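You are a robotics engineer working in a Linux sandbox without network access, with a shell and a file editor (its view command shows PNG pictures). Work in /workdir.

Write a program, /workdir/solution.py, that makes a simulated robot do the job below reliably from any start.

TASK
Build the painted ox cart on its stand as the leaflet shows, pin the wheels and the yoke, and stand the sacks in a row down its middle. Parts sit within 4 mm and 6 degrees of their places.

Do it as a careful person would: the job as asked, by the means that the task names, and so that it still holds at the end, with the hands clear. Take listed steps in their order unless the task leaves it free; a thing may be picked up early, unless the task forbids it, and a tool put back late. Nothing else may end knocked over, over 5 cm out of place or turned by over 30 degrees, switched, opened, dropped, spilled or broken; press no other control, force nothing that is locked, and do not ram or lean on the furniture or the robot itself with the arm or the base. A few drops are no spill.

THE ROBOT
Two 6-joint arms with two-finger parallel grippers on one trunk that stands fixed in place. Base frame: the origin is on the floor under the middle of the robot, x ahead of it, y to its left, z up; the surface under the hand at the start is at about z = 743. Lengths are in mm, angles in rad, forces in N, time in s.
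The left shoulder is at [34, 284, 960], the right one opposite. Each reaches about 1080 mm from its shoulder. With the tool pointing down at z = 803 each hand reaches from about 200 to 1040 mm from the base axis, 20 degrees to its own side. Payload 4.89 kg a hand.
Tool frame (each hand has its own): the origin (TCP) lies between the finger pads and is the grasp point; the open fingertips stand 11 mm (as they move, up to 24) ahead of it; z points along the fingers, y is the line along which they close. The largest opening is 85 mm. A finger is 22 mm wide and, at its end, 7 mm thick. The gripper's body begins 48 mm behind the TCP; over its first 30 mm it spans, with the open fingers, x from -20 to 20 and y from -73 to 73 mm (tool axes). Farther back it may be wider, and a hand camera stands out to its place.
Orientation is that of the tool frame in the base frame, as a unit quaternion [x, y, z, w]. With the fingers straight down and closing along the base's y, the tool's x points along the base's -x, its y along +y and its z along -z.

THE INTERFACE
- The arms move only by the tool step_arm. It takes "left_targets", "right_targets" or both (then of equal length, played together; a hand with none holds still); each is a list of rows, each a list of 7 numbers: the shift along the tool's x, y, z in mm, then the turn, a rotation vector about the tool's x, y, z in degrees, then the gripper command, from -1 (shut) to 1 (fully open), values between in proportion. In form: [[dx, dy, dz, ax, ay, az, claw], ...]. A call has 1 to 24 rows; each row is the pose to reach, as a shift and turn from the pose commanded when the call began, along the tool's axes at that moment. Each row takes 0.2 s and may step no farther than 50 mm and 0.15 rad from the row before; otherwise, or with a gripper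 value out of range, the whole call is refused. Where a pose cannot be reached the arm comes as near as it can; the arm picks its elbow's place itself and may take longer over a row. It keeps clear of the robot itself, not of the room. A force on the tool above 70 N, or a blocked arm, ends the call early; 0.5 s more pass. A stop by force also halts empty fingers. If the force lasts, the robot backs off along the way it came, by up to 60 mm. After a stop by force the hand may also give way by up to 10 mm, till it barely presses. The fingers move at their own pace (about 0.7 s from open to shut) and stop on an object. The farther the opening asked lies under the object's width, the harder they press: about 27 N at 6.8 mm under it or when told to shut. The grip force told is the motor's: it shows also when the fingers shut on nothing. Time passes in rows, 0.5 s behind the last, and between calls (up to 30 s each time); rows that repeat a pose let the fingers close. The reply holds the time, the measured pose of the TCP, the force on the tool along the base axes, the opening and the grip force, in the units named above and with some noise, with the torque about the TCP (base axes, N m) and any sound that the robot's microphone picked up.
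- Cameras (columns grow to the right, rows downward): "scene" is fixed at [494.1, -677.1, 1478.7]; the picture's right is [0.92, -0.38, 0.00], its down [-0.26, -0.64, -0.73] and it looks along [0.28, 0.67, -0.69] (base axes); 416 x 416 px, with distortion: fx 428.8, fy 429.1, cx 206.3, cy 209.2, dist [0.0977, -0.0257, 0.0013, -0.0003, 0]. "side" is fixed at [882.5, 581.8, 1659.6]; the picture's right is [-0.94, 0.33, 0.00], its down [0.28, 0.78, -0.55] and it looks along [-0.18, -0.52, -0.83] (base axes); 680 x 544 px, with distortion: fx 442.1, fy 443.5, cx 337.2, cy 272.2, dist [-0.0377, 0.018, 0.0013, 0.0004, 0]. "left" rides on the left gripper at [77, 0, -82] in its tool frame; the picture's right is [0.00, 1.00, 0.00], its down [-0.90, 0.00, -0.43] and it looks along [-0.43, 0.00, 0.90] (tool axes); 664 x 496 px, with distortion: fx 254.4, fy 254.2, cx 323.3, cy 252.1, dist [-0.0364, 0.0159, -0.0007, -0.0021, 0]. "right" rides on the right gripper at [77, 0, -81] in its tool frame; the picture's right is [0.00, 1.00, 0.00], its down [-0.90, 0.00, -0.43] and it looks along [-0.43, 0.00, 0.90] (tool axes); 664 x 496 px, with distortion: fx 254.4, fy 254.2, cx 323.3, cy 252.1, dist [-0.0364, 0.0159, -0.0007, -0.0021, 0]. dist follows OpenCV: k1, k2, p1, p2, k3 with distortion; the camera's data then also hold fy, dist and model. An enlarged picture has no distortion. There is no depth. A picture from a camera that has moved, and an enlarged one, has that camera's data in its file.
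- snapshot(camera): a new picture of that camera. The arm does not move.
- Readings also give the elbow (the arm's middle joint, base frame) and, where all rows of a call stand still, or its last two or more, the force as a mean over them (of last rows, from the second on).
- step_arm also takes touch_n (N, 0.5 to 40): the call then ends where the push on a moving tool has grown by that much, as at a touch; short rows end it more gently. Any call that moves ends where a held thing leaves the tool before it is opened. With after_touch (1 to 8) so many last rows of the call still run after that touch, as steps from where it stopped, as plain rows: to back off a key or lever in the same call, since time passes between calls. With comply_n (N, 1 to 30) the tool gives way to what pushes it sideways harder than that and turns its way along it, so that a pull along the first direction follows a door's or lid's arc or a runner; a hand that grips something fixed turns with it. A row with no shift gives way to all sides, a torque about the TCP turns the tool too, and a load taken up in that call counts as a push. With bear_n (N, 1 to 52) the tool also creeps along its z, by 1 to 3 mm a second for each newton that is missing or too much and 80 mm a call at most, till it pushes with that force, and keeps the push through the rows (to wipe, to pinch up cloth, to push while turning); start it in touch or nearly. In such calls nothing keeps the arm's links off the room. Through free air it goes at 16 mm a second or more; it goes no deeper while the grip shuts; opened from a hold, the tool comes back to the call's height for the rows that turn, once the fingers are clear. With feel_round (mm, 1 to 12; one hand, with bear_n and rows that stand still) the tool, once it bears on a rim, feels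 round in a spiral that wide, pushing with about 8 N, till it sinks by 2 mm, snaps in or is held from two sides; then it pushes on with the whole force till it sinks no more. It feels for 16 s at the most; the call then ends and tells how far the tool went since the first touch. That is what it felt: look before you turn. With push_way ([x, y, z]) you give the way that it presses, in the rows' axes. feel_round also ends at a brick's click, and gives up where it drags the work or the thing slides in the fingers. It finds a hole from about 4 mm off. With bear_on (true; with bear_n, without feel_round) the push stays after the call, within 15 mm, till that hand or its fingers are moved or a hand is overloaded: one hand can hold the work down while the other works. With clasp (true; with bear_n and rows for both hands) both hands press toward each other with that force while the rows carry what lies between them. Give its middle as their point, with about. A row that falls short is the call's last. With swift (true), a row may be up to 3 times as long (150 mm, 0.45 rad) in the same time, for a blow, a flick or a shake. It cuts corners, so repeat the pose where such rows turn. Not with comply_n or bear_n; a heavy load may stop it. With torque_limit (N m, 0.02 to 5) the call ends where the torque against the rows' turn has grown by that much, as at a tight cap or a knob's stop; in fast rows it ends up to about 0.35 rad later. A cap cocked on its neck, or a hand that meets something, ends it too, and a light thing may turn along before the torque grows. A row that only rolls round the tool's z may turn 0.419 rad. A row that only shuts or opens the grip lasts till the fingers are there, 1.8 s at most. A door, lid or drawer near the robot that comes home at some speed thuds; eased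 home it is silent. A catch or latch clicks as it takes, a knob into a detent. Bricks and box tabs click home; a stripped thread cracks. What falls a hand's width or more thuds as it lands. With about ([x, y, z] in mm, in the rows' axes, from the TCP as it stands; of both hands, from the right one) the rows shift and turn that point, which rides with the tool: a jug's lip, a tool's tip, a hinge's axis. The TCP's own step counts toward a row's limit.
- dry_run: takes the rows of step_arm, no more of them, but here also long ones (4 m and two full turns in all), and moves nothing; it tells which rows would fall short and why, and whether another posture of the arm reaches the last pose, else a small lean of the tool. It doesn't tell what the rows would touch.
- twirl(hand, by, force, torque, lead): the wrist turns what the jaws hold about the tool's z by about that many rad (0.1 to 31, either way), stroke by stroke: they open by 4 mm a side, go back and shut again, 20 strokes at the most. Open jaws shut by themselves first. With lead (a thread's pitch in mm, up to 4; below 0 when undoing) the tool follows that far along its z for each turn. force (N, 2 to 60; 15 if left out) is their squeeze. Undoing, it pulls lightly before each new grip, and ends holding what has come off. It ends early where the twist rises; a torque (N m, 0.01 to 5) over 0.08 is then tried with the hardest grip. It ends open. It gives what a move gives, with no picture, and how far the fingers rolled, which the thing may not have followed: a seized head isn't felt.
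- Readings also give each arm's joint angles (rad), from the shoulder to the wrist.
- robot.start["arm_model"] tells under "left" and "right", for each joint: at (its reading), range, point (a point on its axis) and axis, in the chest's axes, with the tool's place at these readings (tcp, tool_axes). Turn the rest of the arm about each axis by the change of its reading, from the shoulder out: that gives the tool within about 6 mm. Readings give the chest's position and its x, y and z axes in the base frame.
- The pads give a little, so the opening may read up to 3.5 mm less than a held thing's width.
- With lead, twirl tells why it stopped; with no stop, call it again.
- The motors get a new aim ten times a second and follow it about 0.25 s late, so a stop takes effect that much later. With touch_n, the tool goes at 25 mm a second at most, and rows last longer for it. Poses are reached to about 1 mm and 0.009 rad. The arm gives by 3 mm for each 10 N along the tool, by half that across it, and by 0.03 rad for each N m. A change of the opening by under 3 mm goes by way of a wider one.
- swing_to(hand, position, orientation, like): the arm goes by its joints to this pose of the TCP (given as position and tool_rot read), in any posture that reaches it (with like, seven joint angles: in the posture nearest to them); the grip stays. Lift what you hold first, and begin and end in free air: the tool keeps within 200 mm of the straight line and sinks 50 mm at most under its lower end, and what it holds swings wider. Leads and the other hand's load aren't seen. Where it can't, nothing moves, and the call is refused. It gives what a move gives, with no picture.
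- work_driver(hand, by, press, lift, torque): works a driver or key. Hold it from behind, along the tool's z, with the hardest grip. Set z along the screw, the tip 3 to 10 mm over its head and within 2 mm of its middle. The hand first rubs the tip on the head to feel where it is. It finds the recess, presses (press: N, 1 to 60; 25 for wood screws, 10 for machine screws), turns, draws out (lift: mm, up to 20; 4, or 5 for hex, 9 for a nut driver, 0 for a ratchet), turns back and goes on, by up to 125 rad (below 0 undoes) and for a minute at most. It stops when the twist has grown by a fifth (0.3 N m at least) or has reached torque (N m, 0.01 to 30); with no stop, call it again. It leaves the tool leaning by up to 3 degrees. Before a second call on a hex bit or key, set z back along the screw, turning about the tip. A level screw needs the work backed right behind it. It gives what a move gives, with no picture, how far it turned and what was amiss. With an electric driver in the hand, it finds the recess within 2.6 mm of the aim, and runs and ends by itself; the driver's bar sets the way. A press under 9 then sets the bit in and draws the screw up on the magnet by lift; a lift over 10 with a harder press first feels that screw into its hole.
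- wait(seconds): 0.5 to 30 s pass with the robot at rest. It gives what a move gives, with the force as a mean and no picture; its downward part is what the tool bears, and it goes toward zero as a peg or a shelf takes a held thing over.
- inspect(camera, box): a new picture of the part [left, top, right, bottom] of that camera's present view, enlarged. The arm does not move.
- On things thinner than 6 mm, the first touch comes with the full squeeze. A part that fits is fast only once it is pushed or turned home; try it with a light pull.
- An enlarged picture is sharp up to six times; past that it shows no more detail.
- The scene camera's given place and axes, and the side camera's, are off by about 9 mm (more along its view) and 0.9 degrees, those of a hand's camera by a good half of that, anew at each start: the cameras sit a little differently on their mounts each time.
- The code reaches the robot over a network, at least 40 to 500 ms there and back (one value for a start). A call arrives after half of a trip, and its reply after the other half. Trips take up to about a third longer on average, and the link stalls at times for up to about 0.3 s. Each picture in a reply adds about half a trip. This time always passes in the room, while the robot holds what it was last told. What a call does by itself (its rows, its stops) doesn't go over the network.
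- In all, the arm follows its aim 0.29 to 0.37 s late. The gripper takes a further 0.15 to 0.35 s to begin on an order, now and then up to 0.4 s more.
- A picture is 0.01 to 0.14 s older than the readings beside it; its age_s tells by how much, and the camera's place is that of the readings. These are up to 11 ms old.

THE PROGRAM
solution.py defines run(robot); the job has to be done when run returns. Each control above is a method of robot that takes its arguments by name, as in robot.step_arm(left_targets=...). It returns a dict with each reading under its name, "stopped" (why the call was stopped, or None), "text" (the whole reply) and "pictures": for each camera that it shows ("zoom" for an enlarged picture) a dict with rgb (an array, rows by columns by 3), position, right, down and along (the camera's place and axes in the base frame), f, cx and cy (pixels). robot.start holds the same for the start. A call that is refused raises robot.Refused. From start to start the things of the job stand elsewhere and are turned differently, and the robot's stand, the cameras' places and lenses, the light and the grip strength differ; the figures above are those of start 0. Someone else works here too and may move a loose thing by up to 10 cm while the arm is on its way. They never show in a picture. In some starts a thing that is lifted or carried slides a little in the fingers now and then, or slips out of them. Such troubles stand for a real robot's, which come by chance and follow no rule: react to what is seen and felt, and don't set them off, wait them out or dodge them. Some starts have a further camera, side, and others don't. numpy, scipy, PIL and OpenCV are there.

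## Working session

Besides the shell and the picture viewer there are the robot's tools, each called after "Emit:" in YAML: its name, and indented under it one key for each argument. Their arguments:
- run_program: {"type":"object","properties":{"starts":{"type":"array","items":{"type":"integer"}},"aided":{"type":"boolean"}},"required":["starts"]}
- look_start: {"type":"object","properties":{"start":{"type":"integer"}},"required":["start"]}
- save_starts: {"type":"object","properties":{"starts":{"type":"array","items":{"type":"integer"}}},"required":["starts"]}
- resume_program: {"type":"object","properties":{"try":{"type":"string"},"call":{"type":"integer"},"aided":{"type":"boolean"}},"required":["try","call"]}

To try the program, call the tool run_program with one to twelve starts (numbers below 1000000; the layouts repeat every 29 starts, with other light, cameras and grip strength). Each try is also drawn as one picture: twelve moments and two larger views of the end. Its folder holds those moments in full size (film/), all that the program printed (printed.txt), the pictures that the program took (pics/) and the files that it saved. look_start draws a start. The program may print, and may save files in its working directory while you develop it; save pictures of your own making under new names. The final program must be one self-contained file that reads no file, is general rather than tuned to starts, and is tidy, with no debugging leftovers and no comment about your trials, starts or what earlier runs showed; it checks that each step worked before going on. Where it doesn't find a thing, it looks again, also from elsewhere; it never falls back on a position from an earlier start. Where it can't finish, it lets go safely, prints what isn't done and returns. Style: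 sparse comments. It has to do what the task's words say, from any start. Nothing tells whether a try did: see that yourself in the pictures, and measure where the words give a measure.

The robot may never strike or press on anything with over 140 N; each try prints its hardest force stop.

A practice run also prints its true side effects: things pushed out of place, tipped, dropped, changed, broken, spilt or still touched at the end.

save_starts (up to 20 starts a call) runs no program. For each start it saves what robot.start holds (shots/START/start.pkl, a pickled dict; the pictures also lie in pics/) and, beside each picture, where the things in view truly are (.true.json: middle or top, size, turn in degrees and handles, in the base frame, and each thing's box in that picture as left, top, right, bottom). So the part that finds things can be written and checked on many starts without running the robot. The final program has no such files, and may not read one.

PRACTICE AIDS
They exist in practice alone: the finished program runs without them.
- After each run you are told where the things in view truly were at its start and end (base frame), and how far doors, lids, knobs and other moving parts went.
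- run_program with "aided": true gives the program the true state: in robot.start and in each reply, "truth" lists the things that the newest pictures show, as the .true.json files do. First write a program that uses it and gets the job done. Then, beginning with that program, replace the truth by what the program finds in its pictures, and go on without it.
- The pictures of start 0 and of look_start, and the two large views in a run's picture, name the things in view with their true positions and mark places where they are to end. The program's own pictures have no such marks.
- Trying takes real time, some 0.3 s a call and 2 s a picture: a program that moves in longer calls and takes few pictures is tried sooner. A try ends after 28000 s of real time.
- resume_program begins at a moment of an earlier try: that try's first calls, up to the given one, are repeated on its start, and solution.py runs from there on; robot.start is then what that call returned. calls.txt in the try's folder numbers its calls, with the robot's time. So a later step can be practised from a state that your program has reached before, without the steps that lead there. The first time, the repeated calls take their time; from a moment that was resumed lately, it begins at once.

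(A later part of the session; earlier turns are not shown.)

```bash
cd /workdir && tail -n 130 src/j_run.py; cat src/c_view.py
```

```text
        """Does the next thing with a held part; after repeated troubles it is grasped anew."""
        arm.troubles += 1
        step = NO_STEP
        if arm.held.kind is seat.kind and arm.troubles < 5:
            step = Planner(self, arm.held).onward(arm, arm.present_grasp(), seat, mount=arm.troubles < 3)
        note('onward', arm.name, arm.troubles, step.cost, step.seat and step.seat.centre, step.meeting and step.meeting.place[:3, 3])  #dev
        if step.meeting:
            self.hand_over(arm, step.meeting)
        elif step.seat is seat:
            self.mount(arm, seat)
        elif step.seat:
            self.lay(arm, step.seat)
        else:
            self.let_go(arm)

    def fetch(self, seat):
        """Picks up a part for the seat, and mounts it if that can be done in one grasp."""
        kind, parts = seat.kind, self.loose(seat.kind)
        if not parts:
            found = self.look_for(kind, self.stand.centre)
            if found is None:
                raise Mishap(f'no {kind.name} is found')
            return self.lodge(found)
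        seats = [seat] + [other for other in self.open_seats(self.seats) if other.kind is kind and other is not seat]
        planners = [Planner(self, part) for part in parts]
        planner = share_out(planners, seats)
        plan = planner.move(planner.part, seat)
        if kind in (GATE, SIDE) and plan.cost > 5 and planner.part.parent and not self.drawn.any():
            way = self.way_nearer(parts, seat, plan.cost)
            note('draw nearer', plan.cost, way)  #dev
            if way is not None:
                return self.slide_stand(way)
        if plan.cost > 13:
            for other in [planner] + planners:
                detour = other.detour(seat, 2 * plan.cost)
                if detour.arm:
                    planner, plan = other, detour
                    break
        part = planner.part
        awkward = sum(self.missed.values()) > 2 and part.parent is None
        if plan.arm is None and not awkward:
            plan = planner.rescue()
        if plan.arm is None or awkward:
            self.missed.clear()
            dragging = planner.dragging()
            if dragging is None:
                raise self.doubt(part, f'no way is found to bring a {kind.name} to its place')
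            return self.drag(part, *dragging)
        note('==', kind.name, plan.arm.name, plan.cost, plan.direct, part.centre, '->', seat.centre, 'z', (part.at @ plan.take.spin @ plan.grasp.T)[:3, 2], plan.take.gap, kind.grasps.index(plan.grasp) if plan.grasp in kind.grasps else plan.aside)  #dev
        self.pick(part, plan)
        if plan.direct:
            plan.arm.troubles += 1
            self.mount(plan.arm, seat)

    def fill(self, seat):
        fails = self.in_vain = 0
        self.missed.clear()
        for _ in range(26):
            self.variety = min(1.5 * fails, 4)
            try:
                self.clear_doubts()
                if not self.open_seats([seat]) or fails > 10 or self.in_vain > 2:
                    break
                holder = next((arm for arm in self.arms if arm.held), None)
                self.carry_on(holder, seat) if holder else self.fetch(seat)
            except Mishap as mishap:
                print(f'Trying again: {mishap}.')
                note('mishap')  #dev
                fails += 1
        return not self.open_seats([seat])

    def review(self):
        """Looks the cart over from all sides, and doubts what doesn't seem to sit right."""
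        if not self.riders(self.stand):
            return
        P = np.concatenate([bounds(t) for t in self.riders(self.stand)])
        views = self.views_of(P, 4, 10, self.riders(self.stand), (280, 350))
        self.fit(views, [self.stand], [self.stand.play(SLIDING)], (4, 2, 1))
        for part in self.riders(self.stand):
            start = part.local
            support, = self.fit(views, [part], [part.play((1.5, 1.5, 1.5, 2, 2, 2))], (3, 1.5, 1))
            note('review', part.kind.name, support, untwist(inv(start) @ part.local))  #dev
            if support < SEEN or not self.seat_of(part):
                self.doubts.append(part)
            part.local = start

    def build(self):
        self.survey()
        if self.unseen:
            raise Mishap('the stand, the racks or the leaflet are not found')
        note('survey', [(t.kind.name, t.centre) for t in self.things if t.parent is None])  #dev
        for name, kind, places in leaflet_steps():
            seats = sorted((Thing(kind, T, self.stand) for T in places), key=lambda seat: -seat.centre[0])
            self.steps += [(name, seat) for seat in seats]
        self.seats = [seat for _, seat in self.steps]
        self.doubts = self.loose(PIN)
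        for _ in range(3):
            for seat in self.seats:
                if not self.fill(seat):
                    return
                if np.linalg.norm(self.drawn) > 46 and seat.kind is SIDE:
                    self.slide_stand(-self.drawn)
            self.review()
            self.clear_doubts()
            if not self.open_seats(self.seats):
                return

    def finish(self):
        for arm in self.arms:
            try:
                if arm.held and arm.width > 2:
                    self.let_go(arm)
            except Mishap as mishap:
                print(f'Trouble: {mishap}.')
        for arm in self.arms + self.arms[:1]:
            self.park(arm)


def run(robot):
    builder = Builder(robot)
    try:
        builder.build()
    except (Mishap, robot.Refused) as trouble:
        print(f'Stopped: {trouble}.')
    builder.finish()
    undone = [name for name, seat in builder.steps if builder.open_seats([seat])]
    if undone or not builder.steps:
        print('Not done:', ', '.join(undone) or 'the whole cart')
    else:
        print('The cart is built, pinned and loaded.')
# ---------------------------------------------------------------- pictures

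PLAIN, HOLE, LINE, ORANGE, YELLOW, RED, BLUE, GREEN, BRASS, TAN, JUTE, PAINTED, PAPER, GREY, MAROON = range(15)
# hue from, hue to, least saturation, most saturation, least brightness
TINTS = {ORANGE: (2, 24, 0.42, 2, 60), YELLOW: (36, 56, 0.5, 2, 35), RED: (-20, 15, 0.4, 2, 25),
         BLUE: (205, 235, 0.33, 2, 25), GREEN: (110, 175, 0.22, 2, 20), BRASS: (33, 52, 0.43, 2, 30),
         TAN: (20, 37, 0.18, 0.62, 30), JUTE: (26, 42, 0.2, 0.56, 30), PAPER: (20, 60, 0.06, 0.36, 70)}
# per cent of red and green in a colour at its palest and at its fullest, and their scatter
STREAKS = {GREY: (32, 33.2, 35, 33.2, 0.9), PAPER: (33.7, 33.7, 36.6, 33.4, 0.8), TAN: (37.7, 33.4, 42.4, 33.1, 0.8),
           JUTE: (37.5, 33.9, 42.8, 34.1, 0.8), ORANGE: (46, 28, 65, 27, 1.1), MAROON: (35, 30.5, 52, 27.8, 1.0),
           RED: (38, 29.5, 75, 17, 1.6), YELLOW: (42, 37.7, 52.5, 40.5, 1.7), BRASS: (41.3, 37.4, 57.4, 37, 1.4),
           GREEN: (31, 36.5, 21, 47, 1.3), BLUE: (34, 31.5, 11, 29, 1.7)}
NOMINAL_MOUNT = pose((77, 0, -81.5), (turn('y', -25.45) @ turn('z', 90))[:3, :3])


def palette(shares, odd=0.04):
    """How likely each mixture of red and green is on a surface with these shares of colours."""
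    grid = np.indices((100, 100)).reshape(2, -1).T + 0.5
    total = np.full(len(grid), odd / 3000)
    for colour, share in shares.items():
        *ends, scatter = STREAKS[colour]
        density = ((1 + distance.cdist(grid, np.linspace(ends[:2], ends[2:], 30), 'sqeuclidean') / (2 * scatter) ** 2) ** -3).sum(1)
        total += share * density / density.sum()
    return total.astype(np.float32)


class View:
    """A picture without distortion, with the camera's given pose."""

    def __init__(self, picture, camera):
        rgb = np.ascontiguousarray(picture['rgb'])
        self.f, self.centre = float(picture['f']), np.array([picture['cx'], picture['cy']], float)
        self.size = np.array(rgb.shape[1::-1])
        if picture.get('dist') is not None:
            K = np.array([[self.f, 0, self.centre[0]], [0, picture.get('fy', self.f), self.centre[1]], [0, 0, 1]])
            square = K.copy()
            square[1, 1] = self.f
            maps = cv2.initUndistortRectifyMap(K, np.array(picture['dist'], float), None, square,
                                               tuple(self.size), cv2.CV_32FC1)
            rgb = cv2.remap(rgb, *maps, cv2.INTER_CUBIC, borderMode=cv2.BORDER_REPLICATE)
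        self.rgb = rgb.astype(np.float32)
        axes = np.c_[picture['right'], picture['down'], picture['along']]
        self.given = pose(picture['position'], Rotation.from_matrix(axes).as_matrix())
        self.camera = camera
        self.blockers = []
        self.maps = {}

    @property
    def pose(self):
        return self.camera.offset @ self.given @ self.camera.error

    def pixels(self, local):
        return self.centre + self.f * local[..., :2] / np.maximum(local[..., 2:], 1.0)

    def project(self, P):
        return self.pixels(apply(inv(self.pose), P))

    def inside(self, uv, margin=0):
        return np.all((uv > margin) & (uv < self.size - 1 - margin), -1)

    def on_level(self, uv, z):
        """Where the rays through these pixels meet the level z."""
        uv = np.asarray(uv, float)
        T = self.pose
        rays = np.concatenate([(uv - self.centre) / self.f, np.ones(uv.shape[:-1] + (1,))], -1) @ T[:3, :3].T
        return T[:3, 3] + rays * (z - T[2, 3]) / np.minimum(rays[..., 2:], -1e-3)

    def tint(self, colour):
        """How much each pixel has this colour, from 0 to 1."""
        if not self.maps:
            smooth = cv2.GaussianBlur(self.rgb, (0, 0), 0.8) / self.camera.white
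            hue, self.maps['sat'], self.maps['value'] = cv2.split(cv2.cvtColor(smooth, cv2.COLOR_RGB2HSV))
            self.maps['hue'] = (hue + 90) % 360 - 90
        if colour not in self.maps:
            hue, sat, value = (self.maps[k] for k in ('hue', 'sat', 'value'))
            if colour == PAINTED:
                level = np.max([self.tint(c) for c in (RED, YELLOW, GREEN, BLUE)], 0)
            else:
                h0, h1, s0, s1, v0 = TINTS[colour]
                level = (ramp(np.minimum(hue - h0, h1 - hue), 6) * ramp(np.minimum(sat - s0, s1 - sat), 0.14)
                         * ramp(value - v0, 20))
            self.maps[colour] = level.astype(np.float32)
        return self.maps[colour]

    def mixtures(self):
        """Each pixel's place in a palette."""
        rgb = cv2.GaussianBlur(self.rgb, (0, 0), 0.7) / self.camera.white + 3
        share = (99.9 * rgb / rgb.sum(2, keepdims=True)).astype(int)
        return 100 * share[..., 0] + share[..., 1]

    def sees(self, P, solids=()):
        seen = self.inside(self.project(P), 3) & (apply(inv(self.pose), P)[:, 2] > 20)
        seen[seen] = in_sight(self.pose[:3, 3], P[seen], [*solids, *self.blockers])
        return seen


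def in_sight(eye, P, solids):
    """Which of the points none of the (mesh, pose) solids hides from eye."""
    seen = np.ones(len(P), bool)
    if len(P) and solids:
        middles = np.array([T[:3, :3] @ mesh.middle + T[:3, 3] for mesh, T in solids]) - eye
        along = np.clip(middles @ unit(P - eye).T, 0, np.linalg.norm(P - eye, axis=1))
        gaps = (middles ** 2).sum(1) - (2 * along * (middles @ unit(P - eye).T) - along ** 2).max(1)
        for (mesh, T), gap in zip(solids, gaps):
            if gap < mesh.radius ** 2 and seen.any():
                seen[seen] = ~mesh.hides(T, eye, P[seen])
    return seen


def ramp(x, width):
    return np.clip(0.5 + x / width, 0, 1)


def sample(image, uv):
    uv = uv.astype(np.float32)
    return cv2.remap(image, uv[..., 0], uv[..., 1], cv2.INTER_LINEAR, borderMode=cv2.BORDER_REPLICATE)


def outline(view, mesh, T, solids=(), spacing=7.0):
    """Points on the mesh's visible edges: their places on the mesh, pixels, outward normals and colours."""
    to_camera = inv(view.pose) @ T
    eye = inv(to_camera)[:3, 3]
    a, b, n1, n2 = mesh.edges.transpose(1, 0, 2)
    ray = unit(eye - (a + b) / 2)
    f1, f2 = (ray * n1).sum(1), (ray * n2).sum(1)
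    rim = (f1 > 0) != (f2 > 0)
    crease = (np.minimum(f1, f2) > 0.08) & ((n1 * n2).sum(1) < 0.75)
    keep = np.where(mesh.marks, f1 > 0.1, rim | crease)
    keep &= (mesh.colours != LINE) | (f1 * view.f > 0.7 * np.linalg.norm(eye))
    keep &= (apply(to_camera, a)[:, 2] > 20) & (apply(to_camera, b)[:, 2] > 20)
    a, b, out = a[keep], b[keep], (n1 + n2)[keep]
    colours = np.where(rim | mesh.marks, mesh.colours, PLAIN)[keep]
    ua, ub = view.pixels(apply(to_camera, a)), view.pixels(apply(to_camera, b))
    length = np.minimum(np.linalg.norm(ub - ua, axis=1), 1500)
    ends = np.cumsum(length)
    at = np.arange(spacing / 2, ends[-1] if len(ends) else 0, spacing)
    i = np.searchsorted(ends, at)
    corner = np.minimum(3.0 / length[i], 0.5)
    share = np.clip(1 - (ends[i] - at) / length[i], corner, 1 - corner)
    za, zb = apply(to_camera, a)[i, 2], apply(to_camera, b)[i, 2]
    share = (share * za / (share * za + (1 - share) * zb))[:, None]
    P = a[i] + share * (b[i] - a[i])
    uv = view.pixels(apply(to_camera, P))
    normal = unit(ub - ua)[i] @ np.array([[0, 1.0], [-1, 0]])
    outward = view.pixels(apply(to_camera, P + 0.2 * out[i])) - uv
    normal[(normal * outward).sum(1) < 0] *= -1
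    seen = view.sees(apply(T, P), [(mesh, T), *solids])
    return P[seen], uv[seen], normal[seen], colours[i][seen]


def find_edges(view, uv, normal, colours, reach):
    """How far along each normal the edge lies in the picture, in pixels, and how clear it is."""
    step = max(0.5, reach / 10)
    half = np.ceil(2 * reach / step + max(3, 6 / step))
    s = step * np.arange(-half, half + 1)
    line = uv[:, None] + s[None, :, None] * normal[:, None]
    side = 1.5 * normal[:, None, ::-1] * [1, -1]
    rgb = sum(sample(view.rgb, line + k * side) for k in (-1, 0, 1)) / 3
    rgb = np.sqrt(rgb + 10) * 20
    drawn = colours == LINE
    bare = ndimage.grey_opening(rgb, (1, int(max(3, 9 / step)), 1)) if drawn.any() else rgb
    contrast = np.linalg.norm(ndimage.gaussian_filter1d(bare, 1.4, axis=1, order=1), axis=2) * 3.5
    contrast[drawn] = ndimage.gaussian_filter1d((rgb - bare)[drawn, :, 1], max(1.4, 1.5 / step), axis=1) * 1.5
    response = contrast / (contrast + 30)
    for colour in set(colours) & set(TINTS):
        k = colours == colour
        level = sample(view.tint(colour), line[k])
        width = max(2, int(round(2.5 / step)))
        inner = ndimage.uniform_filter1d(level, width, axis=1)
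        inner, outer = np.roll(inner, width, 1), np.roll(inner, -width, 1)
        response[k] *= 0.3 + 0.7 * np.clip(1.3 * (inner - outer), 0, 1) + 0.15 * inner
    response[colours == PLAIN] *= 0.6
    peak = (contrast >= np.roll(contrast, 1, 1)) & (contrast > np.roll(contrast, -1, 1)) & (contrast > 5)
    score = response * peak * np.exp(-0.5 * (s / reach) ** 2) * view.inside(line, 1) * (np.abs(s) <= 2 * reach)
    j = np.clip(score.argmax(1), 1, len(s) - 2)
    i = np.arange(len(j))
    a, b, c = contrast[i, j - 1], contrast[i, j], contrast[i, j + 1]
    offset = s[j] + step * np.clip(0.5 * (a - c) / np.minimum(a - 2 * b + c, -1e-6), -1, 1)
    return offset, response[i, j] * (score[i, j] > 0)
```

```bash
cd /workdir && cat src/d_parts.py
```

```text
# ---------------------------------------------------------------- the parts
# The cart's frame lies on the middle of the bed, with x away from the tongue. A part's z is the way
# in which it comes out of its place on the cart.

TABLE, BED_HEIGHT, RACK_HEIGHT, PLATE_HEIGHT = 743.0, 120.0, 32.0, 14.0
AXLE_Z, WHEEL_Y, PIN_Y, YOKE_X, TONGUE_Z = -35.0, 62.5, 96.0, -180.0, -22.0
WORK_LOW, WORK_HIGH = np.array([490, -660, TABLE]), np.array([1060, 660, TABLE + 60])
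UPRIGHT, CAMERA_BODY = turn('x', 90), np.array([83.0, 0, -98])
SAME = np.eye(4)
QUARTER_TURNS = Rotation.create_group('O').as_matrix()


def turns(n):
    return [turn('z', 360 * k / n) for k in range(n)]


def block(x0, x1, y0, y1, z0, z1, T=SAME, round_=False):
    middle = T @ shift((x0 + x1) / 2, (y0 + y1) / 2, (z0 + z1) / 2)
    return middle, np.array([x1 - x0, y1 - y0, z1 - z0]) / 2, round_


TABLE_BLOCK = block(480, 1300, -1500, 1500, TABLE - 60, TABLE)


def drum(r, z0, z1, T=SAME):
    return block(-r, r, -r, r, z0, z1, T, True)


def fill(blocks, gap, inset=0.0):
    """A grid of points through the blocks."""
    points = []
    for T, half, round_ in blocks:
        half = np.maximum(half - inset, 0)
        P = np.array(list(itertools.product(*(np.linspace(-h, h, int(np.ceil(2 * h / gap)) + 1) for h in half))))
        if round_:
            P[:, :2] *= np.minimum(1, half[0] / np.maximum(np.hypot(P[:, :1], P[:, 1:2]), 1e-6))
        points.append(apply(T, P))
    return np.concatenate(points)


def spread_out(P, count):
    """Indices of so many of the points, as far apart as can be."""
    chosen, gaps = [], np.linalg.norm(P - P.mean(0), axis=1) + 1e4
    for _ in range(count):
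        chosen.append(gaps.argmax())
        gaps = np.minimum(gaps, np.linalg.norm(P - P[chosen[-1]], axis=1))
    return chosen


def depth_in(blocks, P):
    """Signed distance of each point from the blocks, below zero inside."""
    poses, half, round_ = (np.array(k) for k in zip(*blocks))
    return signed_distance(poses, half, round_, P).min(0)


def signed_distance(poses, half, round_, P):
    local = np.abs((P[None] - poses[:, None, :3, 3]) @ poses[:, :3, :3])
    local[round_, :, 0] = np.hypot(local[round_, :, 0], local[round_, :, 1])
    local[round_, :, 1] = -1e3
    d = local - half[:, None]
    out = np.maximum(d, 0)
    return np.sqrt((out * out).sum(2)) + np.minimum(d.max(2), 0)


def finger_reach(width):
    """How far the fingertips stand ahead of the TCP."""
    return np.sqrt(57.5 ** 2 - (width / 2 - 5.7) ** 2) - 33


class Grasp:
    """The tool in a part's frame: it closes along y on the frame's origin, which lies depth behind the fingertips.

    span is what the open fingers have to clear. Where that is more than the width, the part turns as
    they close: settled is then the tool's pose afterwards, and the hold is too unsure for mounting.
    """

    def __init__(self, frame, tilt, width, depth, across=0.0, cost=0.0, span=0.0):
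        self.T = self.settled = frame @ turn('y', 180 + tilt) @ shift(across, 0, depth - finger_reach(width))
        self.frame, self.width, self.span, self.cost, self.mounts = frame, width, max(span, width), cost, span <= width


def both_ways(values):
    return sorted({side * value for value in values for side in (1, -1)})


def top_grasps(frame, width, depth, tilts, cost=0.0):
    return [Grasp(frame, tilt, width, depth, 0, cost + abs(tilt) / 30) for tilt in both_ways(tilts)]


def floor_grasps(frame, width, room, tilts, cost=0.0, span=0.0, best=0.0):
    """Grasps whose fingers end room below the frame's origin."""
    grasps = []
    for tilt in tilts:
        s, c = np.sin(np.radians(abs(tilt))), np.cos(np.radians(tilt))
        edge = min(11.0, room / max(2 * s, 1e-6))
        grasps.append(Grasp(frame, tilt, width, (room - edge * s) / c, np.sign(tilt) * (11 - edge),
                            cost + abs(tilt - best) / 30, span))
    return grasps


def low_grasps(frame, width, room, leans, cost=0.0, span=0.0):
    """Grasps on a lying part, leaning toward its top."""
    return [grasp for side in (1, -1) for grasp in floor_grasps(
        frame @ turn('y', 90 * side), width, room, [-side * lean for lean in leans], cost, span, -45 * side)]


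class Kind:
    """What is known of a kind of thing.

    rests are its poses on a flat support, same the turns that leave it as it is, feet the points that go
    in first, travel how far they slide in, and drops how far above its place it may be let go. painted
    are the blocks that bear its colour, coats the shares of colours on them, waists further frames
    and widths at which it can be pinched, and clarity how well its edges show.
    """

    def __init__(self, name, colour, mesh, blocks, rests, painted=None, same=(SAME,), grasps=(),
                 travel=0.0, feet=((0, 0, 0),), drops=(0,), coats=None, waists=(), clarity=1.0):
        self.name, self.colour, self.mesh, self.blocks, self.clarity = name, colour, mesh, blocks, clarity
        self.rests, self.same, self.travel, self.feet, self.drops = rests, same, travel, np.array(feet, float), drops
        self.grasps = sorted((grasp for grasp in grasps if depth_in(blocks, apply(grasp.T, [CAMERA_BODY]))[0] > 36),
                             key=lambda grasp: grasp.cost)
        self.waists = [*{id(g.frame): (g.frame, g.width) for g in grasps if g.mounts}.values(), *waists]
        self.radius = np.linalg.norm(mesh.tris - mesh.middle, axis=2).max()
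        self.round = len(same) > 4
        self.corners = fill([block(*np.c_[mesh.low, mesh.high].ravel())], 1e4)
        painted = painted or blocks
        self.coats = [(palette(shares), under or painted) for shares, under in coats or [({colour: 1}, None)]]
        self.size = size = np.prod(painted[0][1]) ** (1 / 3)
        chance = np.random.default_rng(0)
        self.body = chance.permutation(fill(painted, size / 2, 1.5))[:60]
        margin = 4 + size / 10
        around = fill(painted, size / 2, -margin)
        self.around = chance.permutation(around[depth_in(painted, around) > 0.9 * margin])[:60]
        self.centre = painted[0][0][:3, 3]

    def apart(self, A, B):
        """Distance in mm and angle in degrees between two poses, but for turns that make no difference."""
        turned = angle(A[:3, 2], B[:3, 2]) if self.round else min(apart(A @ S, B)[1] for S in self.same)
        return np.linalg.norm(apply(A, self.centre) - apply(B, self.centre)), turned

    def squared(self, T):
        """The same pose, with a round part's y level."""
        if not self.round or abs(T[2, 2]) > 0.995:
            return T
        y = unit(np.cross(T[:3, 2], UP))
        return pose(T[:3, 3], np.c_[np.cross(y, T[:3, 2]), y, T[:3, 2]])

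    def twins(self):
        """Turns after which the part fills much the same room, and so may be mistaken for itself."""
        extent, twins = self.mesh.high - self.mesh.low, [SAME]
        for R, pivot in itertools.product(QUARTER_TURNS, (self.mesh.middle, self.centre)):
            T = pose(pivot) @ pose(R=R) @ pose(-pivot)
            if np.abs(np.abs(R) @ extent - extent).max() < extent.max() / 4:
                if all(np.any(np.greater(self.apart(T, other), (4, 45))) for other in twins):
                    twins.append(T)
        return twins[1:]

    def skin(self):
        """Points spread evenly over the surface, their normals and which of the coats is there."""
        P = np.random.default_rng(0).uniform(self.mesh.low - 1, self.mesh.high + 1, (60000, 3))
        depth = lambda P: np.array([depth_in(under, P) for _, under in self.coats])
        P = P[np.abs(depth(P).min(0) - 0.2) < 0.2]
        N = unit(np.stack([depth(P + d).min(0) - depth(P - d).min(0) for d in 0.1 * np.eye(3)], 1))
        chosen = spread_out(np.c_[P, N * self.radius / 4], 160)
        return np.float32(P[chosen]), np.float32(N[chosen]), depth(P[chosen]).argmin(0)

    def balls(self):
        balls = []
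        for b in self.blocks:
            thin = max(b[1].min(), 2.0)
            P = np.unique(fill([b], max(1.6 * thin, 9), thin).round(2), axis=0)
            balls.append(np.c_[P, np.full(len(P), 1.15 * thin)])
        return np.concatenate(balls)


def stand_kind():
    mesh = Mesh().box(-83, 83, -61, 61, -22, 0, ORANGE).box(-200, -83, -9, 9, -40, -22, ORANGE)
    for x, y in itertools.product((-70, 70), (-48, 48)):
        mesh.hole(rect(x - 6.3, x + 6.3, y - 6.3, y + 6.3), 0)
    for x in (YOKE_X - 12, YOKE_X + 12):
        mesh.box(x - 2.25, x + 2.25, -9, 9, -22, -17.5, PLAIN)
    mesh.hole(circle(2.65, 12, YOKE_X), TONGUE_Z).box(-12, 12, -61, 61, -48, -22, GREEN)
    for side in (1, -1):
        mesh.lathe([(6, 61), (6, 106), (4, 109)], PLAIN, shift(z=AXLE_Z) @ turn('x', -90 * side))
        mesh.hole(circle(2.5, 12, 0, side * PIN_Y), AXLE_Z + 5.75)
    mesh.box(-195, 90, -105, 105, -120, -106, PLAIN)
    mesh.box(-20, 20, -20, 20, -106, -48, PLAIN, plain=True).box(-146, -134, -6, 6, -106, -40, PLAIN, plain=True)
    painted = [block(-83, 83, -61, 61, -22, 0), block(-200, -83, -9, 9, -40, -22)]
    blocks = painted + [block(-195, 90, -105, 105, -120, -106), block(-12, 12, -61, 61, -48, -22),
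                        drum(6, -109, 109, shift(z=AXLE_Z) @ UPRIGHT), block(-194, -166, -9, 9, -22, -17.5),
                        block(-20, 20, -20, 20, -106, -48), block(-146, -134, -6, 6, -106, -40)]
    grasps = [Grasp(shift(-150, 0, -30) @ T, tilt, 18, 8, 0, abs(tilt) / 30, 22) for T in turns(2) for tilt in (0, 25, -25)]
    return Kind('stand', ORANGE, mesh, blocks, [shift(z=BED_HEIGHT)], painted, grasps=grasps,
                coats=[({ORANGE: 0.5, MAROON: 0.5, GREEN: 0.08, GREY: 0.1}, None)])


def rack_kind():
    mesh = Mesh().box(-25, 225, -95, 95, -RACK_HEIGHT, 0, TAN)
    return Kind('rack', TAN, mesh, [block(-25, 225, -95, 95, -RACK_HEIGHT, 0)], [shift(z=RACK_HEIGHT)])


def leaflet_kind():
    lean = turn('y', 28.7)
    blocks = [block(0, 4, -210, 210, 0, 320, lean), block(20, 190, -210, 210, 0, 30)]
    kind = Kind('leaflet', PAPER, Mesh().box(0, 2, -210, 210, 0, 320, PAPER, lean), blocks, [SAME], blocks[:1],
                coats=[({PAPER: 0.7, MAROON: 0.15, RED: 0.15, ORANGE: 0.05, GREEN: 0.1, YELLOW: 0.1, BLUE: 0.05}, None)])
    rim = lambda d: apply(lean, [(0, y, z) for y in np.linspace(-210 - d, 210 + d, 15) for z in np.linspace(-d, 200, 9)
                                 if z == -d or abs(y) > 209 + d])
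    kind.body, kind.around = rim(-8), rim(10)
    return kind


def stake_kind():
    """The grooves face along x and y."""
    s, w, d = 9.95, 3.6, 5.2
    ring = np.array([(-s, -s), (s, -s), (s, -w), (d, -w), (d, w), (s, w), (s, s), (w, s), (w, d), (-w, d), (-w, s), (-s, s)])
    mesh = Mesh().prism(ring, 0, 70, YELLOW)
    mesh.loft([(rect(-h, h, -h, h), z) for h, z in ((4.2, -17.3), (6, -14.8), (6, 0))], PLAIN)
    blocks = [block(-10, 10, -10, 10, 0, 70), block(-6, 6, -6, 6, -17.3, 0)]
    rests = [shift(z=10) @ turn('y', 90) @ T for T in turns(4)] + [shift(z=70) @ turn('y', 180)]
    grasps = []
    for T in turns(4):
        grasps += top_grasps(shift(z=56) @ T, 20, 15, (0, 15, 30, 45))
        for z, leans, cost in ((55, (0, 30, 45, 60), 3), (35, (-45, -20, 0, 25, 50), 4), (14, (-50, -25, 0), 4)):
            grasps += low_grasps(shift(z=z) @ T, 20, 8.5, leans, cost)
    return Kind('stake', YELLOW, mesh, blocks, rests, blocks[:1], grasps=grasps, travel=17.3, feet=[(0, 0, -17.3)],
                waists=[(shift(z=z) @ T, width) for z, width in ((66, 20), (4, 20), (-11, 12)) for T in turns(4)[:2]],
                coats=[({YELLOW: 1, BRASS: 0.3}, None), ({MAROON: 0.5, TAN: 0.4, ORANGE: 0.2}, blocks[1:])])


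def panel_kind(name, colour, half, low, high, pattern):
    x = np.linspace(1, -1, 13)
    ring = np.r_[[(-half, 3), (2 - half, 0), (half - 2, 0), (half, 3)], np.c_[x * half, high - (high - low) * x * x]]
    mesh, inset = Mesh().prism(ring, -2.95, 2.95, colour, UPRIGHT), 0.055 * high
    for T in turns(2):
        mesh.mark(np.roll(rect(inset - half, half - inset, inset, low), 1, 0), 2.95, LINE, T @ UPRIGHT)
        mesh.mark([(half / 2, high - inset), (-half / 2, high - inset)], 2.95, LINE, T @ UPRIGHT)
    blocks = [block(-half, half, -3, 3, 0, low), block(-0.7 * half, 0.7 * half, -3, 3, low, high)]
    top = lambda x: high - (high - low) * (x / half) ** 2
    grasps = top_grasps(shift(z=high - 13), 6, 14, (0, 15, 30))
    for side in (1, -1):
        grasps += [Grasp(shift(-side * aside, 0, high - 11), side * tilt, 6, 12, 0, tilt / 30) for tilt, aside in ((45, 11), (54, 19))]
        for x, z, way in ((half / 2, top(half / 2) - 9, 10), (half - 18, low - 10, 50), (half - 9, low / 2, 90),
                          (half - 12, 12, 135), (half / 3, 9, 180)):
            grasps += top_grasps(shift(side * x, 0, z) @ turn('y', side * way), 6, 9, (0, 30), 4)
    for x, T in itertools.product(both_ways((0, 15, 28)), turns(2)):
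        width = top(max(abs(x) - 11, 0))
        grasps += floor_grasps(shift(x, 0, width / 2) @ turn('x', 90) @ T, width, 2, both_ways((0, 20, 40)), 4 + abs(x) / 40)
    return Kind(name, colour, mesh, blocks, [shift(z=3) @ turn('x', -90)], same=turns(2), grasps=grasps, travel=70,
                feet=[(half - 3, 0, 0), (3 - half, 0, 0)], coats=[({colour: 0.8, YELLOW: 0.45, BRASS: 0.15, GREY: 0.1, **pattern}, None)])


def wheel_kind():
    """It is held by its hub, since there is no room for a finger between the wheel and the cart."""
    mesh = Mesh().lathe([(64.9, 0), (64.9, 9.6)], PLAIN, n=48).lathe([(14, 9.6), (14, 24)], BLUE)
    mesh.hole(circle(6.5, 20), 24).hole(circle(6.5, 20), 0, turn('x', 180))
    tyre = circle(64.1, 48)[np.arange(48, -1, -1) % 48]
    mesh.mark(tyre, 9.6, RED).mark(tyre, 0, RED, turn('x', 180))
    blocks = [drum(65, 0, 10), drum(14, 10, 24)]
    grasps = []
    for tilt in both_ways((0, 20, 35, 50)):
        s, c = np.sin(np.radians(abs(tilt))), np.cos(np.radians(tilt))
        edge = 11.0 if tilt == 0 else 6.5 * s + 2
        grasps.append(Grasp(shift(z=18), tilt, 28, (6.5 - edge * s) / c, np.sign(tilt) * (11 - edge), abs(abs(tilt) - 20) / 30))
    rim = lambda z: shift(65, 0, z) @ turn('y', 90) @ turn('z', 90)
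    for T in turns(2):
        grasps += top_grasps(rim(4.8) @ shift(z=-8) @ T, 9.6, 10, (0, 30), 4)
        # A wheel that lies on its hub is scooped up by the rim.
        for slope, depth, span in ((28, 11, 17), (36, 10, 19.5), (45, 9.5, 23)):
            grasps.append(Grasp(rim(9.6) @ turn('x', slope) @ shift(y=-span / 2) @ T, 0, 9.6, depth, 0, 3 + slope / 12, span))
            grasps[-1].settled = Grasp(rim(4.8) @ T, 0, 9.6, depth).T
    return Kind('wheel', PAINTED, mesh, blocks, [SAME, shift(z=24) @ turn('y', 180)], blocks[:1], turns(24), grasps, 109 - WHEEL_Y,
                coats=[({RED: 0.4, BLUE: 0.3, YELLOW: 0.45, BRASS: 0.15, GREY: 0.15, GREEN: 0.15}, [drum(64, 5, 10), blocks[1]]),
                       ({GREY: 0.7}, [drum(65, 0.2, 9.8)]), ({RED: 1}, [drum(64, 0, 5)])])


def pin_kind():
    mesh = Mesh().lathe([(1.1, -26), (2.2, -23), (2.2, 0)], BRASS, n=16).lathe([(6.05, 0), (6.05, 14), (4, 17)], BRASS)
    blocks = [drum(6, 0, 17), drum(2.2, -26, 0)]
    head = shift(z=8)
    grasps = top_grasps(head, 12, 6.5, (0,)) + [Grasp(head, tilt, 12, 5, -3 * np.sign(tilt), abs(tilt) / 30) for tilt in both_ways((15, 30))]
    grasps += low_grasps(head, 12, 5, (-55, -45, -35, -20, 0, 20, 35, 45, 55), 2)
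    for askew, span in ((14, 16), (27, 22), (40, 32)):
        for a in both_ways([askew]):
            grasps += low_grasps(head @ turn('x', a), 12, 5, both_ways((0, 20, 35, 45)), 2 + askew / 8, span)
    for a, width, leans, cost in ((90, 42, (0, 20, 35, 50), 5), (70, 40, (0, 20), 9), (110, 40, (0, 20), 9)):
        grasps += low_grasps(shift(z=-4.5) @ turn('x', a), width, 5, leans, cost, 43)
    return Kind('pin', BRASS, mesh, blocks, [shift(z=6) @ turn('y', 90), shift(z=17) @ turn('y', 180)],
                same=turns(24), grasps=grasps, travel=26, feet=[(0, 0, -26)], drops=(0, 5, 10), waists=[(shift(z=-15), 4.4)])


def yoke_kind():
    a = np.linspace(0, np.pi, 9)
    half = np.r_[[(9.6, 5.2), (9.6, 0)], np.c_[43 - 20 * np.cos(a), 12.7 * np.sin(a)],
                 [(76, 0), (78.5, 14.3), (71.5, 17.6), (46.4, 25.5), (38, 25.1), (9.6, 17)]]
    mesh = Mesh().prism(np.r_[half, half[::-1] * [-1, 1]], -9.05, 9.05, GREEN, UPRIGHT).hole(circle(2.6, 12), 17)
    painted = [block(-78, 78, -9, 9, 10, 18), block(-58, -26, -9, 9, 14, 25), block(26, 58, -9, 9, 14, 25)]
    blocks = [block(-78.5, 78.5, -9, 9, 0, 17.5), block(-64, -18, -9, 9, 17, 25.5), block(18, 64, -9, 9, 17, 25.5)]
    rests = [SAME, shift(z=9) @ turn('x', -90), shift(z=25.5) @ turn('x', 180)]
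    grasps, tilts = [], both_ways((0, 25, 50))
    for x in (-23, 23):
        grasps += top_grasps(shift(x, 0, 12), 18, 9, (0,)) + top_grasps(shift(x, 0, 13), 18, 6, (15, 30))
    for x, z in ((-66, 13), (-43, 19), (-16, 10), (16, 10), (43, 19), (66, 13)):
        grasps += floor_grasps(shift(x, 0, z), 18, 9, tilts, 3 + abs(x) / 30)
        grasps += floor_grasps(shift(x, 0, z) @ turn('x', 180), 18, min(24 - z, 9), tilts, 4 + abs(x) / 30)
    for (x, z, width), T in itertools.product(((-43, 18, 15), (0, 8.7, 17.4), (43, 18, 15)), turns(2)):
        grasps += floor_grasps(shift(x, 0, z) @ turn('x', 90) @ T, width, 7.5, tilts, 4.5)
    return Kind('yoke', GREEN, mesh, blocks, rests, painted, turns(2), grasps, 5.2, [(9.6, 0, 0), (-9.6, 0, 0)])


def sack_kind():
    mesh = Mesh().lathe([(15, 0), (20, 7), (20, 52.5), (18.5, 57.7), (7, 69), (10.5, 82)], JUTE)
    blocks = [drum(20, 0, 58), drum(10.5, 58, 82), drum(15, 58, 63)]
    grasps = top_grasps(shift(z=44), 40, 11, (0, 15, 30)) + low_grasps(shift(z=36), 40, 12, (-45, -20, 0, 15, 30, 45, 60), 3)
    return Kind('sack', JUTE, mesh, blocks, [SAME, shift(z=20) @ turn('y', 90)], [drum(20, 0, 58), drum(8, 58, 82)],
                turns(24), grasps, 70, coats=[({JUTE: 1, RED: 0.05}, None)], waists=[(shift(z=77), 21), (shift(z=12), 40)], clarity=0.8)


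STAND, RACK, LEAFLET, STAKE, WHEEL, PIN, YOKE, SACK = (make() for make in (
    stand_kind, rack_kind, leaflet_kind, stake_kind, wheel_kind, pin_kind, yoke_kind, sack_kind))
GATE = panel_kind('gate', BLUE, 42.45, 55.9, 65.9, {RED: 0.12, ORANGE: 0.06, MAROON: 0.06})
SIDE = panel_kind('side', RED, 64.5, 49.5, 60, {GREEN: 0.04, ORANGE: 0.04})
PIN_HOLES = [(PIN, shift(y=y)) for y in (-22, 22)]


def rack_load(side):
    """What the left (1) or the right (-1) rack holds."""
    return [(GATE, shift(52, 0, -14) @ turn('z', 90)), (SIDE, shift(150, -45 * side, -14)),
            (WHEEL, shift(151.5, 45 * side, 41) @ turn('z', 90 * side) @ turn('y', 90)),
            *((STAKE, shift(0, y, 0) @ turn('z', -90 * side)) for y in (-75, 75))]


def leaflet_steps():
    """The places on the cart, step by step as the leaflet has them."""
    corners = ((-70, -48, 0), (70, -48, 90), (70, 48, 180), (-70, 48, 270))
    return [('stake', STAKE, [shift(x, y) @ turn('z', yaw) for x, y, yaw in corners]),
            ('gate', GATE, [shift(x) @ turn('z', 90) for x in (-70, 70)]),
            ('side', SIDE, [shift(0, y) for y in (-48, 48)]),
            ('wheel', WHEEL, [shift(0, s * WHEEL_Y, AXLE_Z) @ turn('z', 90 * s) @ turn('y', 90) for s in (-1, 1)]),
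            ('wheel pin', PIN, [shift(0, s * PIN_Y, AXLE_Z + 6) for s in (-1, 1)]),
            ('yoke', YOKE, [shift(YOKE_X, 0, TONGUE_Z - 5.2) @ turn('z', 90)]),
            ('yoke pin', PIN, [shift(YOKE_X, 0, TONGUE_Z + 11.8)]),
            ('sack', SACK, [shift(x) for x in (42.5, 0, -42.5)])]
```

```bash
cd /workdir && cat src/f_seek.py | head -c 20000
```

```text
# ---------------------------------------------------------------- finding things

class Thing:
    """A thing at a pose relative to its parent: the room (None), another thing or an arm."""

    def __init__(self, kind, local=SAME, parent=None):
        self.kind, self.local, self.parent = kind, local, parent

    @property
    def at(self):
        return self.local if self.parent is None else self.parent.at @ self.local

    @property
    def centre(self):
        return apply(self.at, self.kind.centre)

    def hand_to(self, parent):
        self.local, self.parent = (self.at if parent is None else inv(parent.at) @ self.at), parent

    def blocks(self):
        at = self.at
        return [(at @ T, half, round_) for T, half, round_ in self.kind.blocks]

    def play(self, spread, pivot=None):
        """An unknown for fit: the thing may shift and turn along its parent's axes by about spread."""
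        start = self.local
        frame = pose(apply(start, self.kind.centre if pivot is None else pivot))
        return lambda x: setattr(self, 'local', frame @ twist(x) @ inv(frame) @ start), spread


def slack(owner, name, spread):
    """An unknown for fit: the pose owner.name may be off by about spread."""
    start = getattr(owner, name)
    return lambda x: setattr(owner, name, start @ twist(x)), spread


def fit(views, things, unknowns, others, reaches, spacing=7.0):
    """Sets the unknowns so that the things' edges meet those in the pictures.

    reaches are the search widths in mm, round by round. Gives for each thing the share of its
    edges that the pictures bear out.
    """
    spread = np.concatenate([np.asarray(s, float) for _, s in unknowns])
    x = np.zeros(len(spread))

    def across(k=None, nudge=0.0):
        for i in range(len(unknowns)) if k is None else [k // 6]:
            unknowns[i][0]((x + nudge * (np.arange(len(x)) == k))[6 * i:6 * i + 6])
        cameras = {view: inv(view.pose) for view in views}
        poses = {thing: thing.at for thing in things}
        return np.concatenate([(view.pixels(apply(cameras[view] @ poses[thing], P)) * n).sum(1)
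                               for view, thing, P, n in found])

    for setter, _ in unknowns:
        setter(np.zeros(6))
    for reach_mm in reaches:
        found, goal, clear, width, owner = [], [], [], [], []
        solids = {thing: (thing.kind.mesh, thing.at) for thing in [*things, *others]}
        for view, (k, thing) in itertools.product(views, enumerate(things)):
            rest = [solid for other, solid in solids.items() if other is not thing]
            P, uv, normal, colours = outline(view, *solids[thing], rest, spacing)
            if len(P):
                scale = view.f / np.median(apply(inv(view.pose) @ thing.at, P)[:, 2])
                reach = float(np.clip(reach_mm * scale, 1.3, 60))
                offset, response = find_edges(view, uv, normal, colours, reach)
                found.append((view, thing, P, normal))
                goal.append((uv * normal).sum(1) + offset)
                clear.append(response)
                width.append(np.full(len(P), reach))
                owner.append(np.full(len(P), k))
        if not found:
            return [0.0] * len(things)
        goal, clear, width, owner = map(np.concatenate, (goal, clear, width, owner))
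        now = across()
        J = np.zeros((len(now), len(x)))
        for k in range(len(x)):
            J[:, k] = (across(k, 0.01) - now) / 0.01
            unknowns[k // 6][0](x[k - k % 6:k - k % 6 + 6])
        for narrow in (1e3, 1.0, 0.7, 0.5, 0.4, 0.4):
            miss = goal - now - (0 if narrow > 1 else J @ dx)
            weight = clear / (1 + (miss / (min(narrow, 1.5) * width)) ** 2) ** 2 / np.maximum(width, 2.0) ** 2
            dx = np.linalg.solve(J.T @ (weight[:, None] * J) + np.diag(spread ** -2),
                                 J.T @ (weight * (goal - now)) - x / spread ** 2)
        x += dx
        across()
    met = (np.abs(goal - now - J @ dx) < 0.7 * width) * np.minimum(clear / 0.25, 1)
    return [met[owner == k].sum() / ((owner == k).sum() + 3) / thing.kind.clarity for k, thing in enumerate(things)]


def render(view, solids):
    """Depth and index of the nearest solid, at every second pixel."""
    shape = tuple((view.size[::-1] + 1) // 2)
    nearness, index = np.zeros(shape, np.float32), np.full(shape, -1)
    rays = np.dstack([(2 * np.indices(shape)[::-1].transpose(1, 2, 0) - view.centre) / view.f, np.ones(shape)]).astype(np.float32)
    for k, (mesh, T) in enumerate(solids):
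        T = inv(view.pose) @ T
        tris, normals = apply(T, mesh.tris), mesh.normals @ T[:3, :3].T
        height = (tris[:, 0] * normals).sum(1)
        corners = view.pixels(tris) / 2
        low = np.clip(np.floor(corners.min(1)), 0, shape[::-1]).astype(int)
        high = np.clip(np.ceil(corners.max(1)) + 1, 0, shape[::-1]).astype(int)
        sides = np.float32(np.cross(tris, np.roll(tris, -1, 1)))
        for i in np.flatnonzero((height < -0.1) & (tris[..., 2].max(1) > 5) & (high > low).all(1)):
            window = np.s_[low[i, 1]:high[i, 1], low[i, 0]:high[i, 0]]
            plane = rays[window] @ np.float32(normals[i] / height[i])
            closer = (rays[window] @ sides[i].T <= 0).all(2) & (plane > nearness[window])
            nearness[window][closer], index[window][closer] = plane[closer], k
    return 1 / np.maximum(nearness, 1e-5), index


class Evidence:
    """Where several pictures agree on a colour, apart from the things already known; it shows the furniture."""

    def __init__(self, views, known):
        self.views = views
        self.free = [render(v, [(t.kind.mesh, t.at) for t in known] + v.blockers)[1] < 0 for v in views]

    def level(self, colour, P):
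        total, count = np.zeros(P.shape[:-1], np.float32), np.zeros(P.shape[:-1], np.float32)
        for view, free in zip(self.views, self.free):
            local = apply(inv(view.pose), P)
            uv = view.pixels(local)
            u, v = np.moveaxis(np.clip(uv + 0.5, 0, view.size - 1).astype(int), -1, 0)
            told = view.inside(uv) & (local[..., 2] > 20) & free[v // 2, u // 2]
            total += told * np.log(0.15 + 0.85 * view.tint(colour)[v, u])
            count += told
        mean = (np.exp(total / np.maximum(count, 1)) - 0.15) / 0.85
        return mean * np.minimum(count / min(len(self.views), 2.5), 1)

    def score(self, members, poses):
        """How well the (kind, pose) members, put at each of the poses, match."""
        total = 0
        for kind, T in members:
            P = apply(T, np.r_[kind.body, kind.around]) @ poses[:, :3, :3].swapaxes(1, 2) + poses[:, None, :3, 3]
            level = self.level(kind.colour, P)
            total += level[:, :len(kind.body)].mean(1) - 0.5 * level[:, len(kind.body):].mean(1)
        return total / len(members)

    def contrast(self, kind, poses):
        """How much the colours differ across the kind's rim, at each of the poses."""
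        total = 0
        for view, free in zip(self.views, self.free):
            T = np.float32(inv(view.pose) @ poses)
            local = np.float32([kind.body, kind.around])[:, None] @ T[:, :3, :3].swapaxes(1, 2) + T[:, None, :3, 3]
            uv = view.pixels(local)
            u, v = np.moveaxis(np.clip(uv + 0.5, 0, view.size - 1).astype(int), -1, 0)
            told = (view.inside(uv) & (local[..., 2] > 20) & free[v // 2, u // 2]).all(0)
            inner, outer = np.log(cv2.GaussianBlur(view.rgb, (0, 0), 1.0) + 10)[v, u]
            total += (np.minimum(np.linalg.norm(inner - outer, axis=-1), 0.4) * told).sum(1) + 0.2 * (~told).sum(1)
        return total

    def places(self, members, low, high):
        """Likely poses (score, pose) of members that stand on the table, the first one's centre within a box."""
        (kind, T), places = members[0], []
        pivot = apply(T, kind.body.mean(0))
        for seed in peaks(lambda P: self.level(kind.colour, P), kind, low, high, 3):
            poses = np.array([shift(*seed[:2], TABLE) @ yaw @ members[-1][0].rests[0] @ shift(*-pivot[:2]) for yaw in turns(24)])
            scores = self.score(members, poses)
            best = np.flatnonzero((scores >= np.roll(scores, 1)) & (scores >= np.roll(scores, -1)))
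            poses = poses[best[np.argsort(-scores[best])[:6]]]
            places += zip(*climb(lambda poses: self.score(members, poses), poses, pivot, (15, 15, 0, 0, 0, 7), 8, 50))
        return sorted(places, key=by_gain)

    def pushed(self, members, T):
        """Likely poses (score, pose) of members that were at T and have been pushed along the table."""
        pivot, steps = members[-1][0].centre, range(-120, 121, 15)
        poses = np.array([shift(x, y) @ T @ pose(pivot) @ turn('z', yaw) @ pose(-pivot)
                          for x, y, yaw in itertools.product(steps, steps, range(-30, 31, 10))])
        best = poses[np.argsort(-self.score(members, poses))[:5]]
        return sorted(zip(*climb(lambda poses: self.score(members, poses), best, pivot, (8, 8, 0, 0, 0, 5), 6, 40)), key=by_gain)


def peaks(level_at, kind, low, high, count):
    """The likeliest places of the kind's centre within a box."""
    gap = max(kind.size / 3, 4.0)
    P = np.stack(np.meshgrid(*(np.arange(a, b + gap, gap) for a, b in zip(low, high)), indexing='ij'), -1)
    level = ndimage.gaussian_filter(level_at(P), 0.6 * kind.size / gap, mode='constant')
    best = (level == ndimage.maximum_filter(level, int(4 * kind.size / gap) | 1)) & (level > 0.01)
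    return P[best][np.argsort(-level[best])[:count]]


def climb(score, poses, pivot, spread, rounds, tries):
    """Betters each of the poses by random shifts and turns about its pivot; gives their scores and them."""
    chance, each = np.random.default_rng(0), np.arange(len(poses))
    for scale in np.geomspace(1, 0.15, rounds):
        x = chance.normal(size=(len(poses), tries, 6)) * np.reshape(spread, (-1, 1, 6)) * scale
        x[:, 0] = 0
        near = np.tile(poses[:, None], (1, tries, 1, 1))
        near[..., :3, :3] = Rotation.from_rotvec(x[..., 3:].reshape(-1, 3), degrees=True).as_matrix().reshape(-1, tries, 3, 3) @ near[..., :3, :3]
        near[..., :3, 3] += x[..., :3] + (poses[:, None, :3, :3] - near[..., :3, :3]) @ pivot
        scores = score(near.reshape(-1, 4, 4)).reshape(-1, tries)
        poses = near[each, scores.argmax(1)]
    return scores.max(1), poses


BARE_TABLE, SURROUNDINGS = palette({GREY: 1}), palette({GREY: 0.35, TAN: 0.15, MAROON: 0.15, GREEN: 0.1, BLUE: 0.05}, 0.3)


class Traces:
    """How much more each pixel looks like a part of one kind than like what is known to be there, from -1 to 1."""

    def __init__(self, views, known, kind):
        self.views, self.kind, self.chosen = views, kind, range(len(views))
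        self.depths, self.odds, self.blurred = [], [], {}
        for view in views:
            depth, index = render(view, [(t.kind.mesh, t.at) for t in known] + view.blockers)
            behind = np.array([np.max([p for p, _ in t.kind.coats], 0) for t in known]
                              + [BARE_TABLE] * len(view.blockers) + [SURROUNDINGS, BARE_TABLE])
            floor = view.on_level(2 * np.indices(index.shape)[::-1].transpose(1, 2, 0), TABLE)
            index[(index < 0) & np.any((floor < WORK_LOW + (20, 20, -1)) | (floor > WORK_HIGH + (100, -20, 0)), -1)] = -2
            index, depth = (a.repeat(2, 0).repeat(2, 1)[:view.size[1], :view.size[0]] for a in (index, depth))
            mixture = view.mixtures()
            known_odds = np.max([behind[np.roll(index, d, (0, 1)), mixture] for d in itertools.product((-2, 2), repeat=2)], 0)
            odds = np.array([(p[mixture] - 1.5 * known_odds) / (p[mixture] + 1.5 * known_odds) for p, _ in kind.coats])
            self.depths.append(np.pad(depth[1:-1, 1:-1], 1))
            self.odds.append(odds * (index < len(known)))

    def best_views(self, p):
        """The same, with only the four pictures that show the place p best."""
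        ball = p + fill([block(*[-self.kind.radius / 2, self.kind.radius / 2] * 3)], self.kind.radius / 2)
        shown = {k: self.look_up(k, apply(inv(self.views[k].pose), ball), 0, 0.5)[1].mean() for k in self.chosen}
        best = copy.copy(self)
        best.chosen = sorted(self.chosen, key=lambda k: -shown[k] * self.views[k].f / np.linalg.norm(self.views[k].pose[:3, 3] - p))[:4]
        return best

    def look_up(self, k, local, layer, blur):
        """The odds in the kth picture at points in its camera's frame, and whether they are in sight."""
        view = self.views[k]
        u, v = np.moveaxis(np.clip(view.pixels(local) + 0.5, 0, view.size - 1).astype(int), -1, 0)
        told = (local[..., 2] > 20) & (self.depths[k][v, u] > local[..., 2] - 3)
        if (k, blur) not in self.blurred:
            self.blurred[k, blur] = np.array([cv2.GaussianBlur(odds, (0, 0), blur * view.f / 330) for odds in self.odds[k]])
        return self.blurred[k, blur][layer, v, u] * told, told

    def level(self, P):
        odds, told = np.sum([self.look_up(k, apply(inv(view.pose), P), 0, self.kind.size / 6) for k, view in enumerate(self.views)], 0)
        return np.maximum(odds / np.maximum(told, min(len(self.views), 2.5)), 0) ** 2

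    def score(self, poses, blur=0.5):
        """The odds summed over the part's outlines in the pictures, for each of the poses; about 1 at best."""
        P, N, layer = self.kind.skin
        total = 0
        for k in self.chosen:
            T = np.float32(inv(self.views[k].pose) @ poses)
            toward = -unit(T[:, None, :3, 3] @ T[:, :3, :3])[:, 0]
            odds, _ = self.look_up(k, P @ T[:, :3, :3].swapaxes(1, 2) + T[:, None, :3, 3], layer, blur)
            total += (odds * np.maximum(toward @ N.T, 0)).mean(1)
        return 4 * total / len(self.chosen)

    def poses_near(self, seed, solid, levels, guesses, count=5):
        """The best poses (score, pose, flat) of a part near seed, all unlike; flat numbers its ways to rest, 0 for none."""
        kind, chance, n = self.kind, np.random.default_rng(0), 3000
        middle, blur = kind.mesh.middle, kind.radius / 12
        solid = [b for b in solid if b is TABLE_BLOCK or depth_in([b], seed[None])[0] < 1.6 * kind.radius]
        probes = kind.skin[0][:30]

        def merit(poses):
            P = probes @ poses[:, :3, :3].swapaxes(1, 2) + poses[:, None, :3, 3]
            gap = depth_in(solid, P.reshape(-1, 3)).reshape(len(poses), -1).min(1)
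            return self.score(poses, blur) - 0.025 * np.maximum(-gap - 1, 0) - 0.005 * np.maximum(gap - 6, 0)

        rests = [shift(z=level) @ rest for level in levels for rest in kind.rests]
        rests = [T for T in rests if abs(apply(T, middle)[2] - seed[2]) < 10 + kind.radius]
        groups = [np.tile(SAME, (n, 1, 1))] + [np.array([yaw @ T for yaw in turns(200)]) for T in rests]
        groups[0][:, :3, :3] = Rotation.random(n, random_state=0).as_matrix()
        starts = [(T, 0) for T in guesses]
        for flat, poses in enumerate(groups):
            free = slice(2 if flat else 3)
            poses[:, free, 3] = (seed + chance.normal(size=(len(poses), 3)) * kind.radius / 4 - poses[:, :3, :3] @ middle)[:, free]
            starts += [(T, flat) for T in poses[np.argsort(-merit(poses))[:5 if flat else 40]]]
        for blur, step, keep in ((blur, 1, 16), (blur / 2, 0.8, 12), (0.5, 0.4, count)):
            spread = [np.repeat((kind.radius / 7, 10), 3) * step * ((1, 1, 0, 0, 0, 1) if flat else 1) for _, flat in starts]
            scores, poses = climb(merit, np.array([T for T, _ in starts]), middle, spread, 12, 14)
            options = []
            for score, T, (_, flat) in sorted(zip(scores, poses, starts), key=lambda option: -option[0] - 0.05 * bool(option[2][1])):
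                unlike = [np.any(np.greater(kind.apart(T, other), (kind.radius / 8, 12))) for _, other, group in options if group == flat]
                if not unlike or len(options) < keep and all(unlike):
                    options.append((score, T, flat))
            starts = [option[1:] for option in options] + [(options[0][1] @ twin, 0) for twin in kind.twins]
        return options
```

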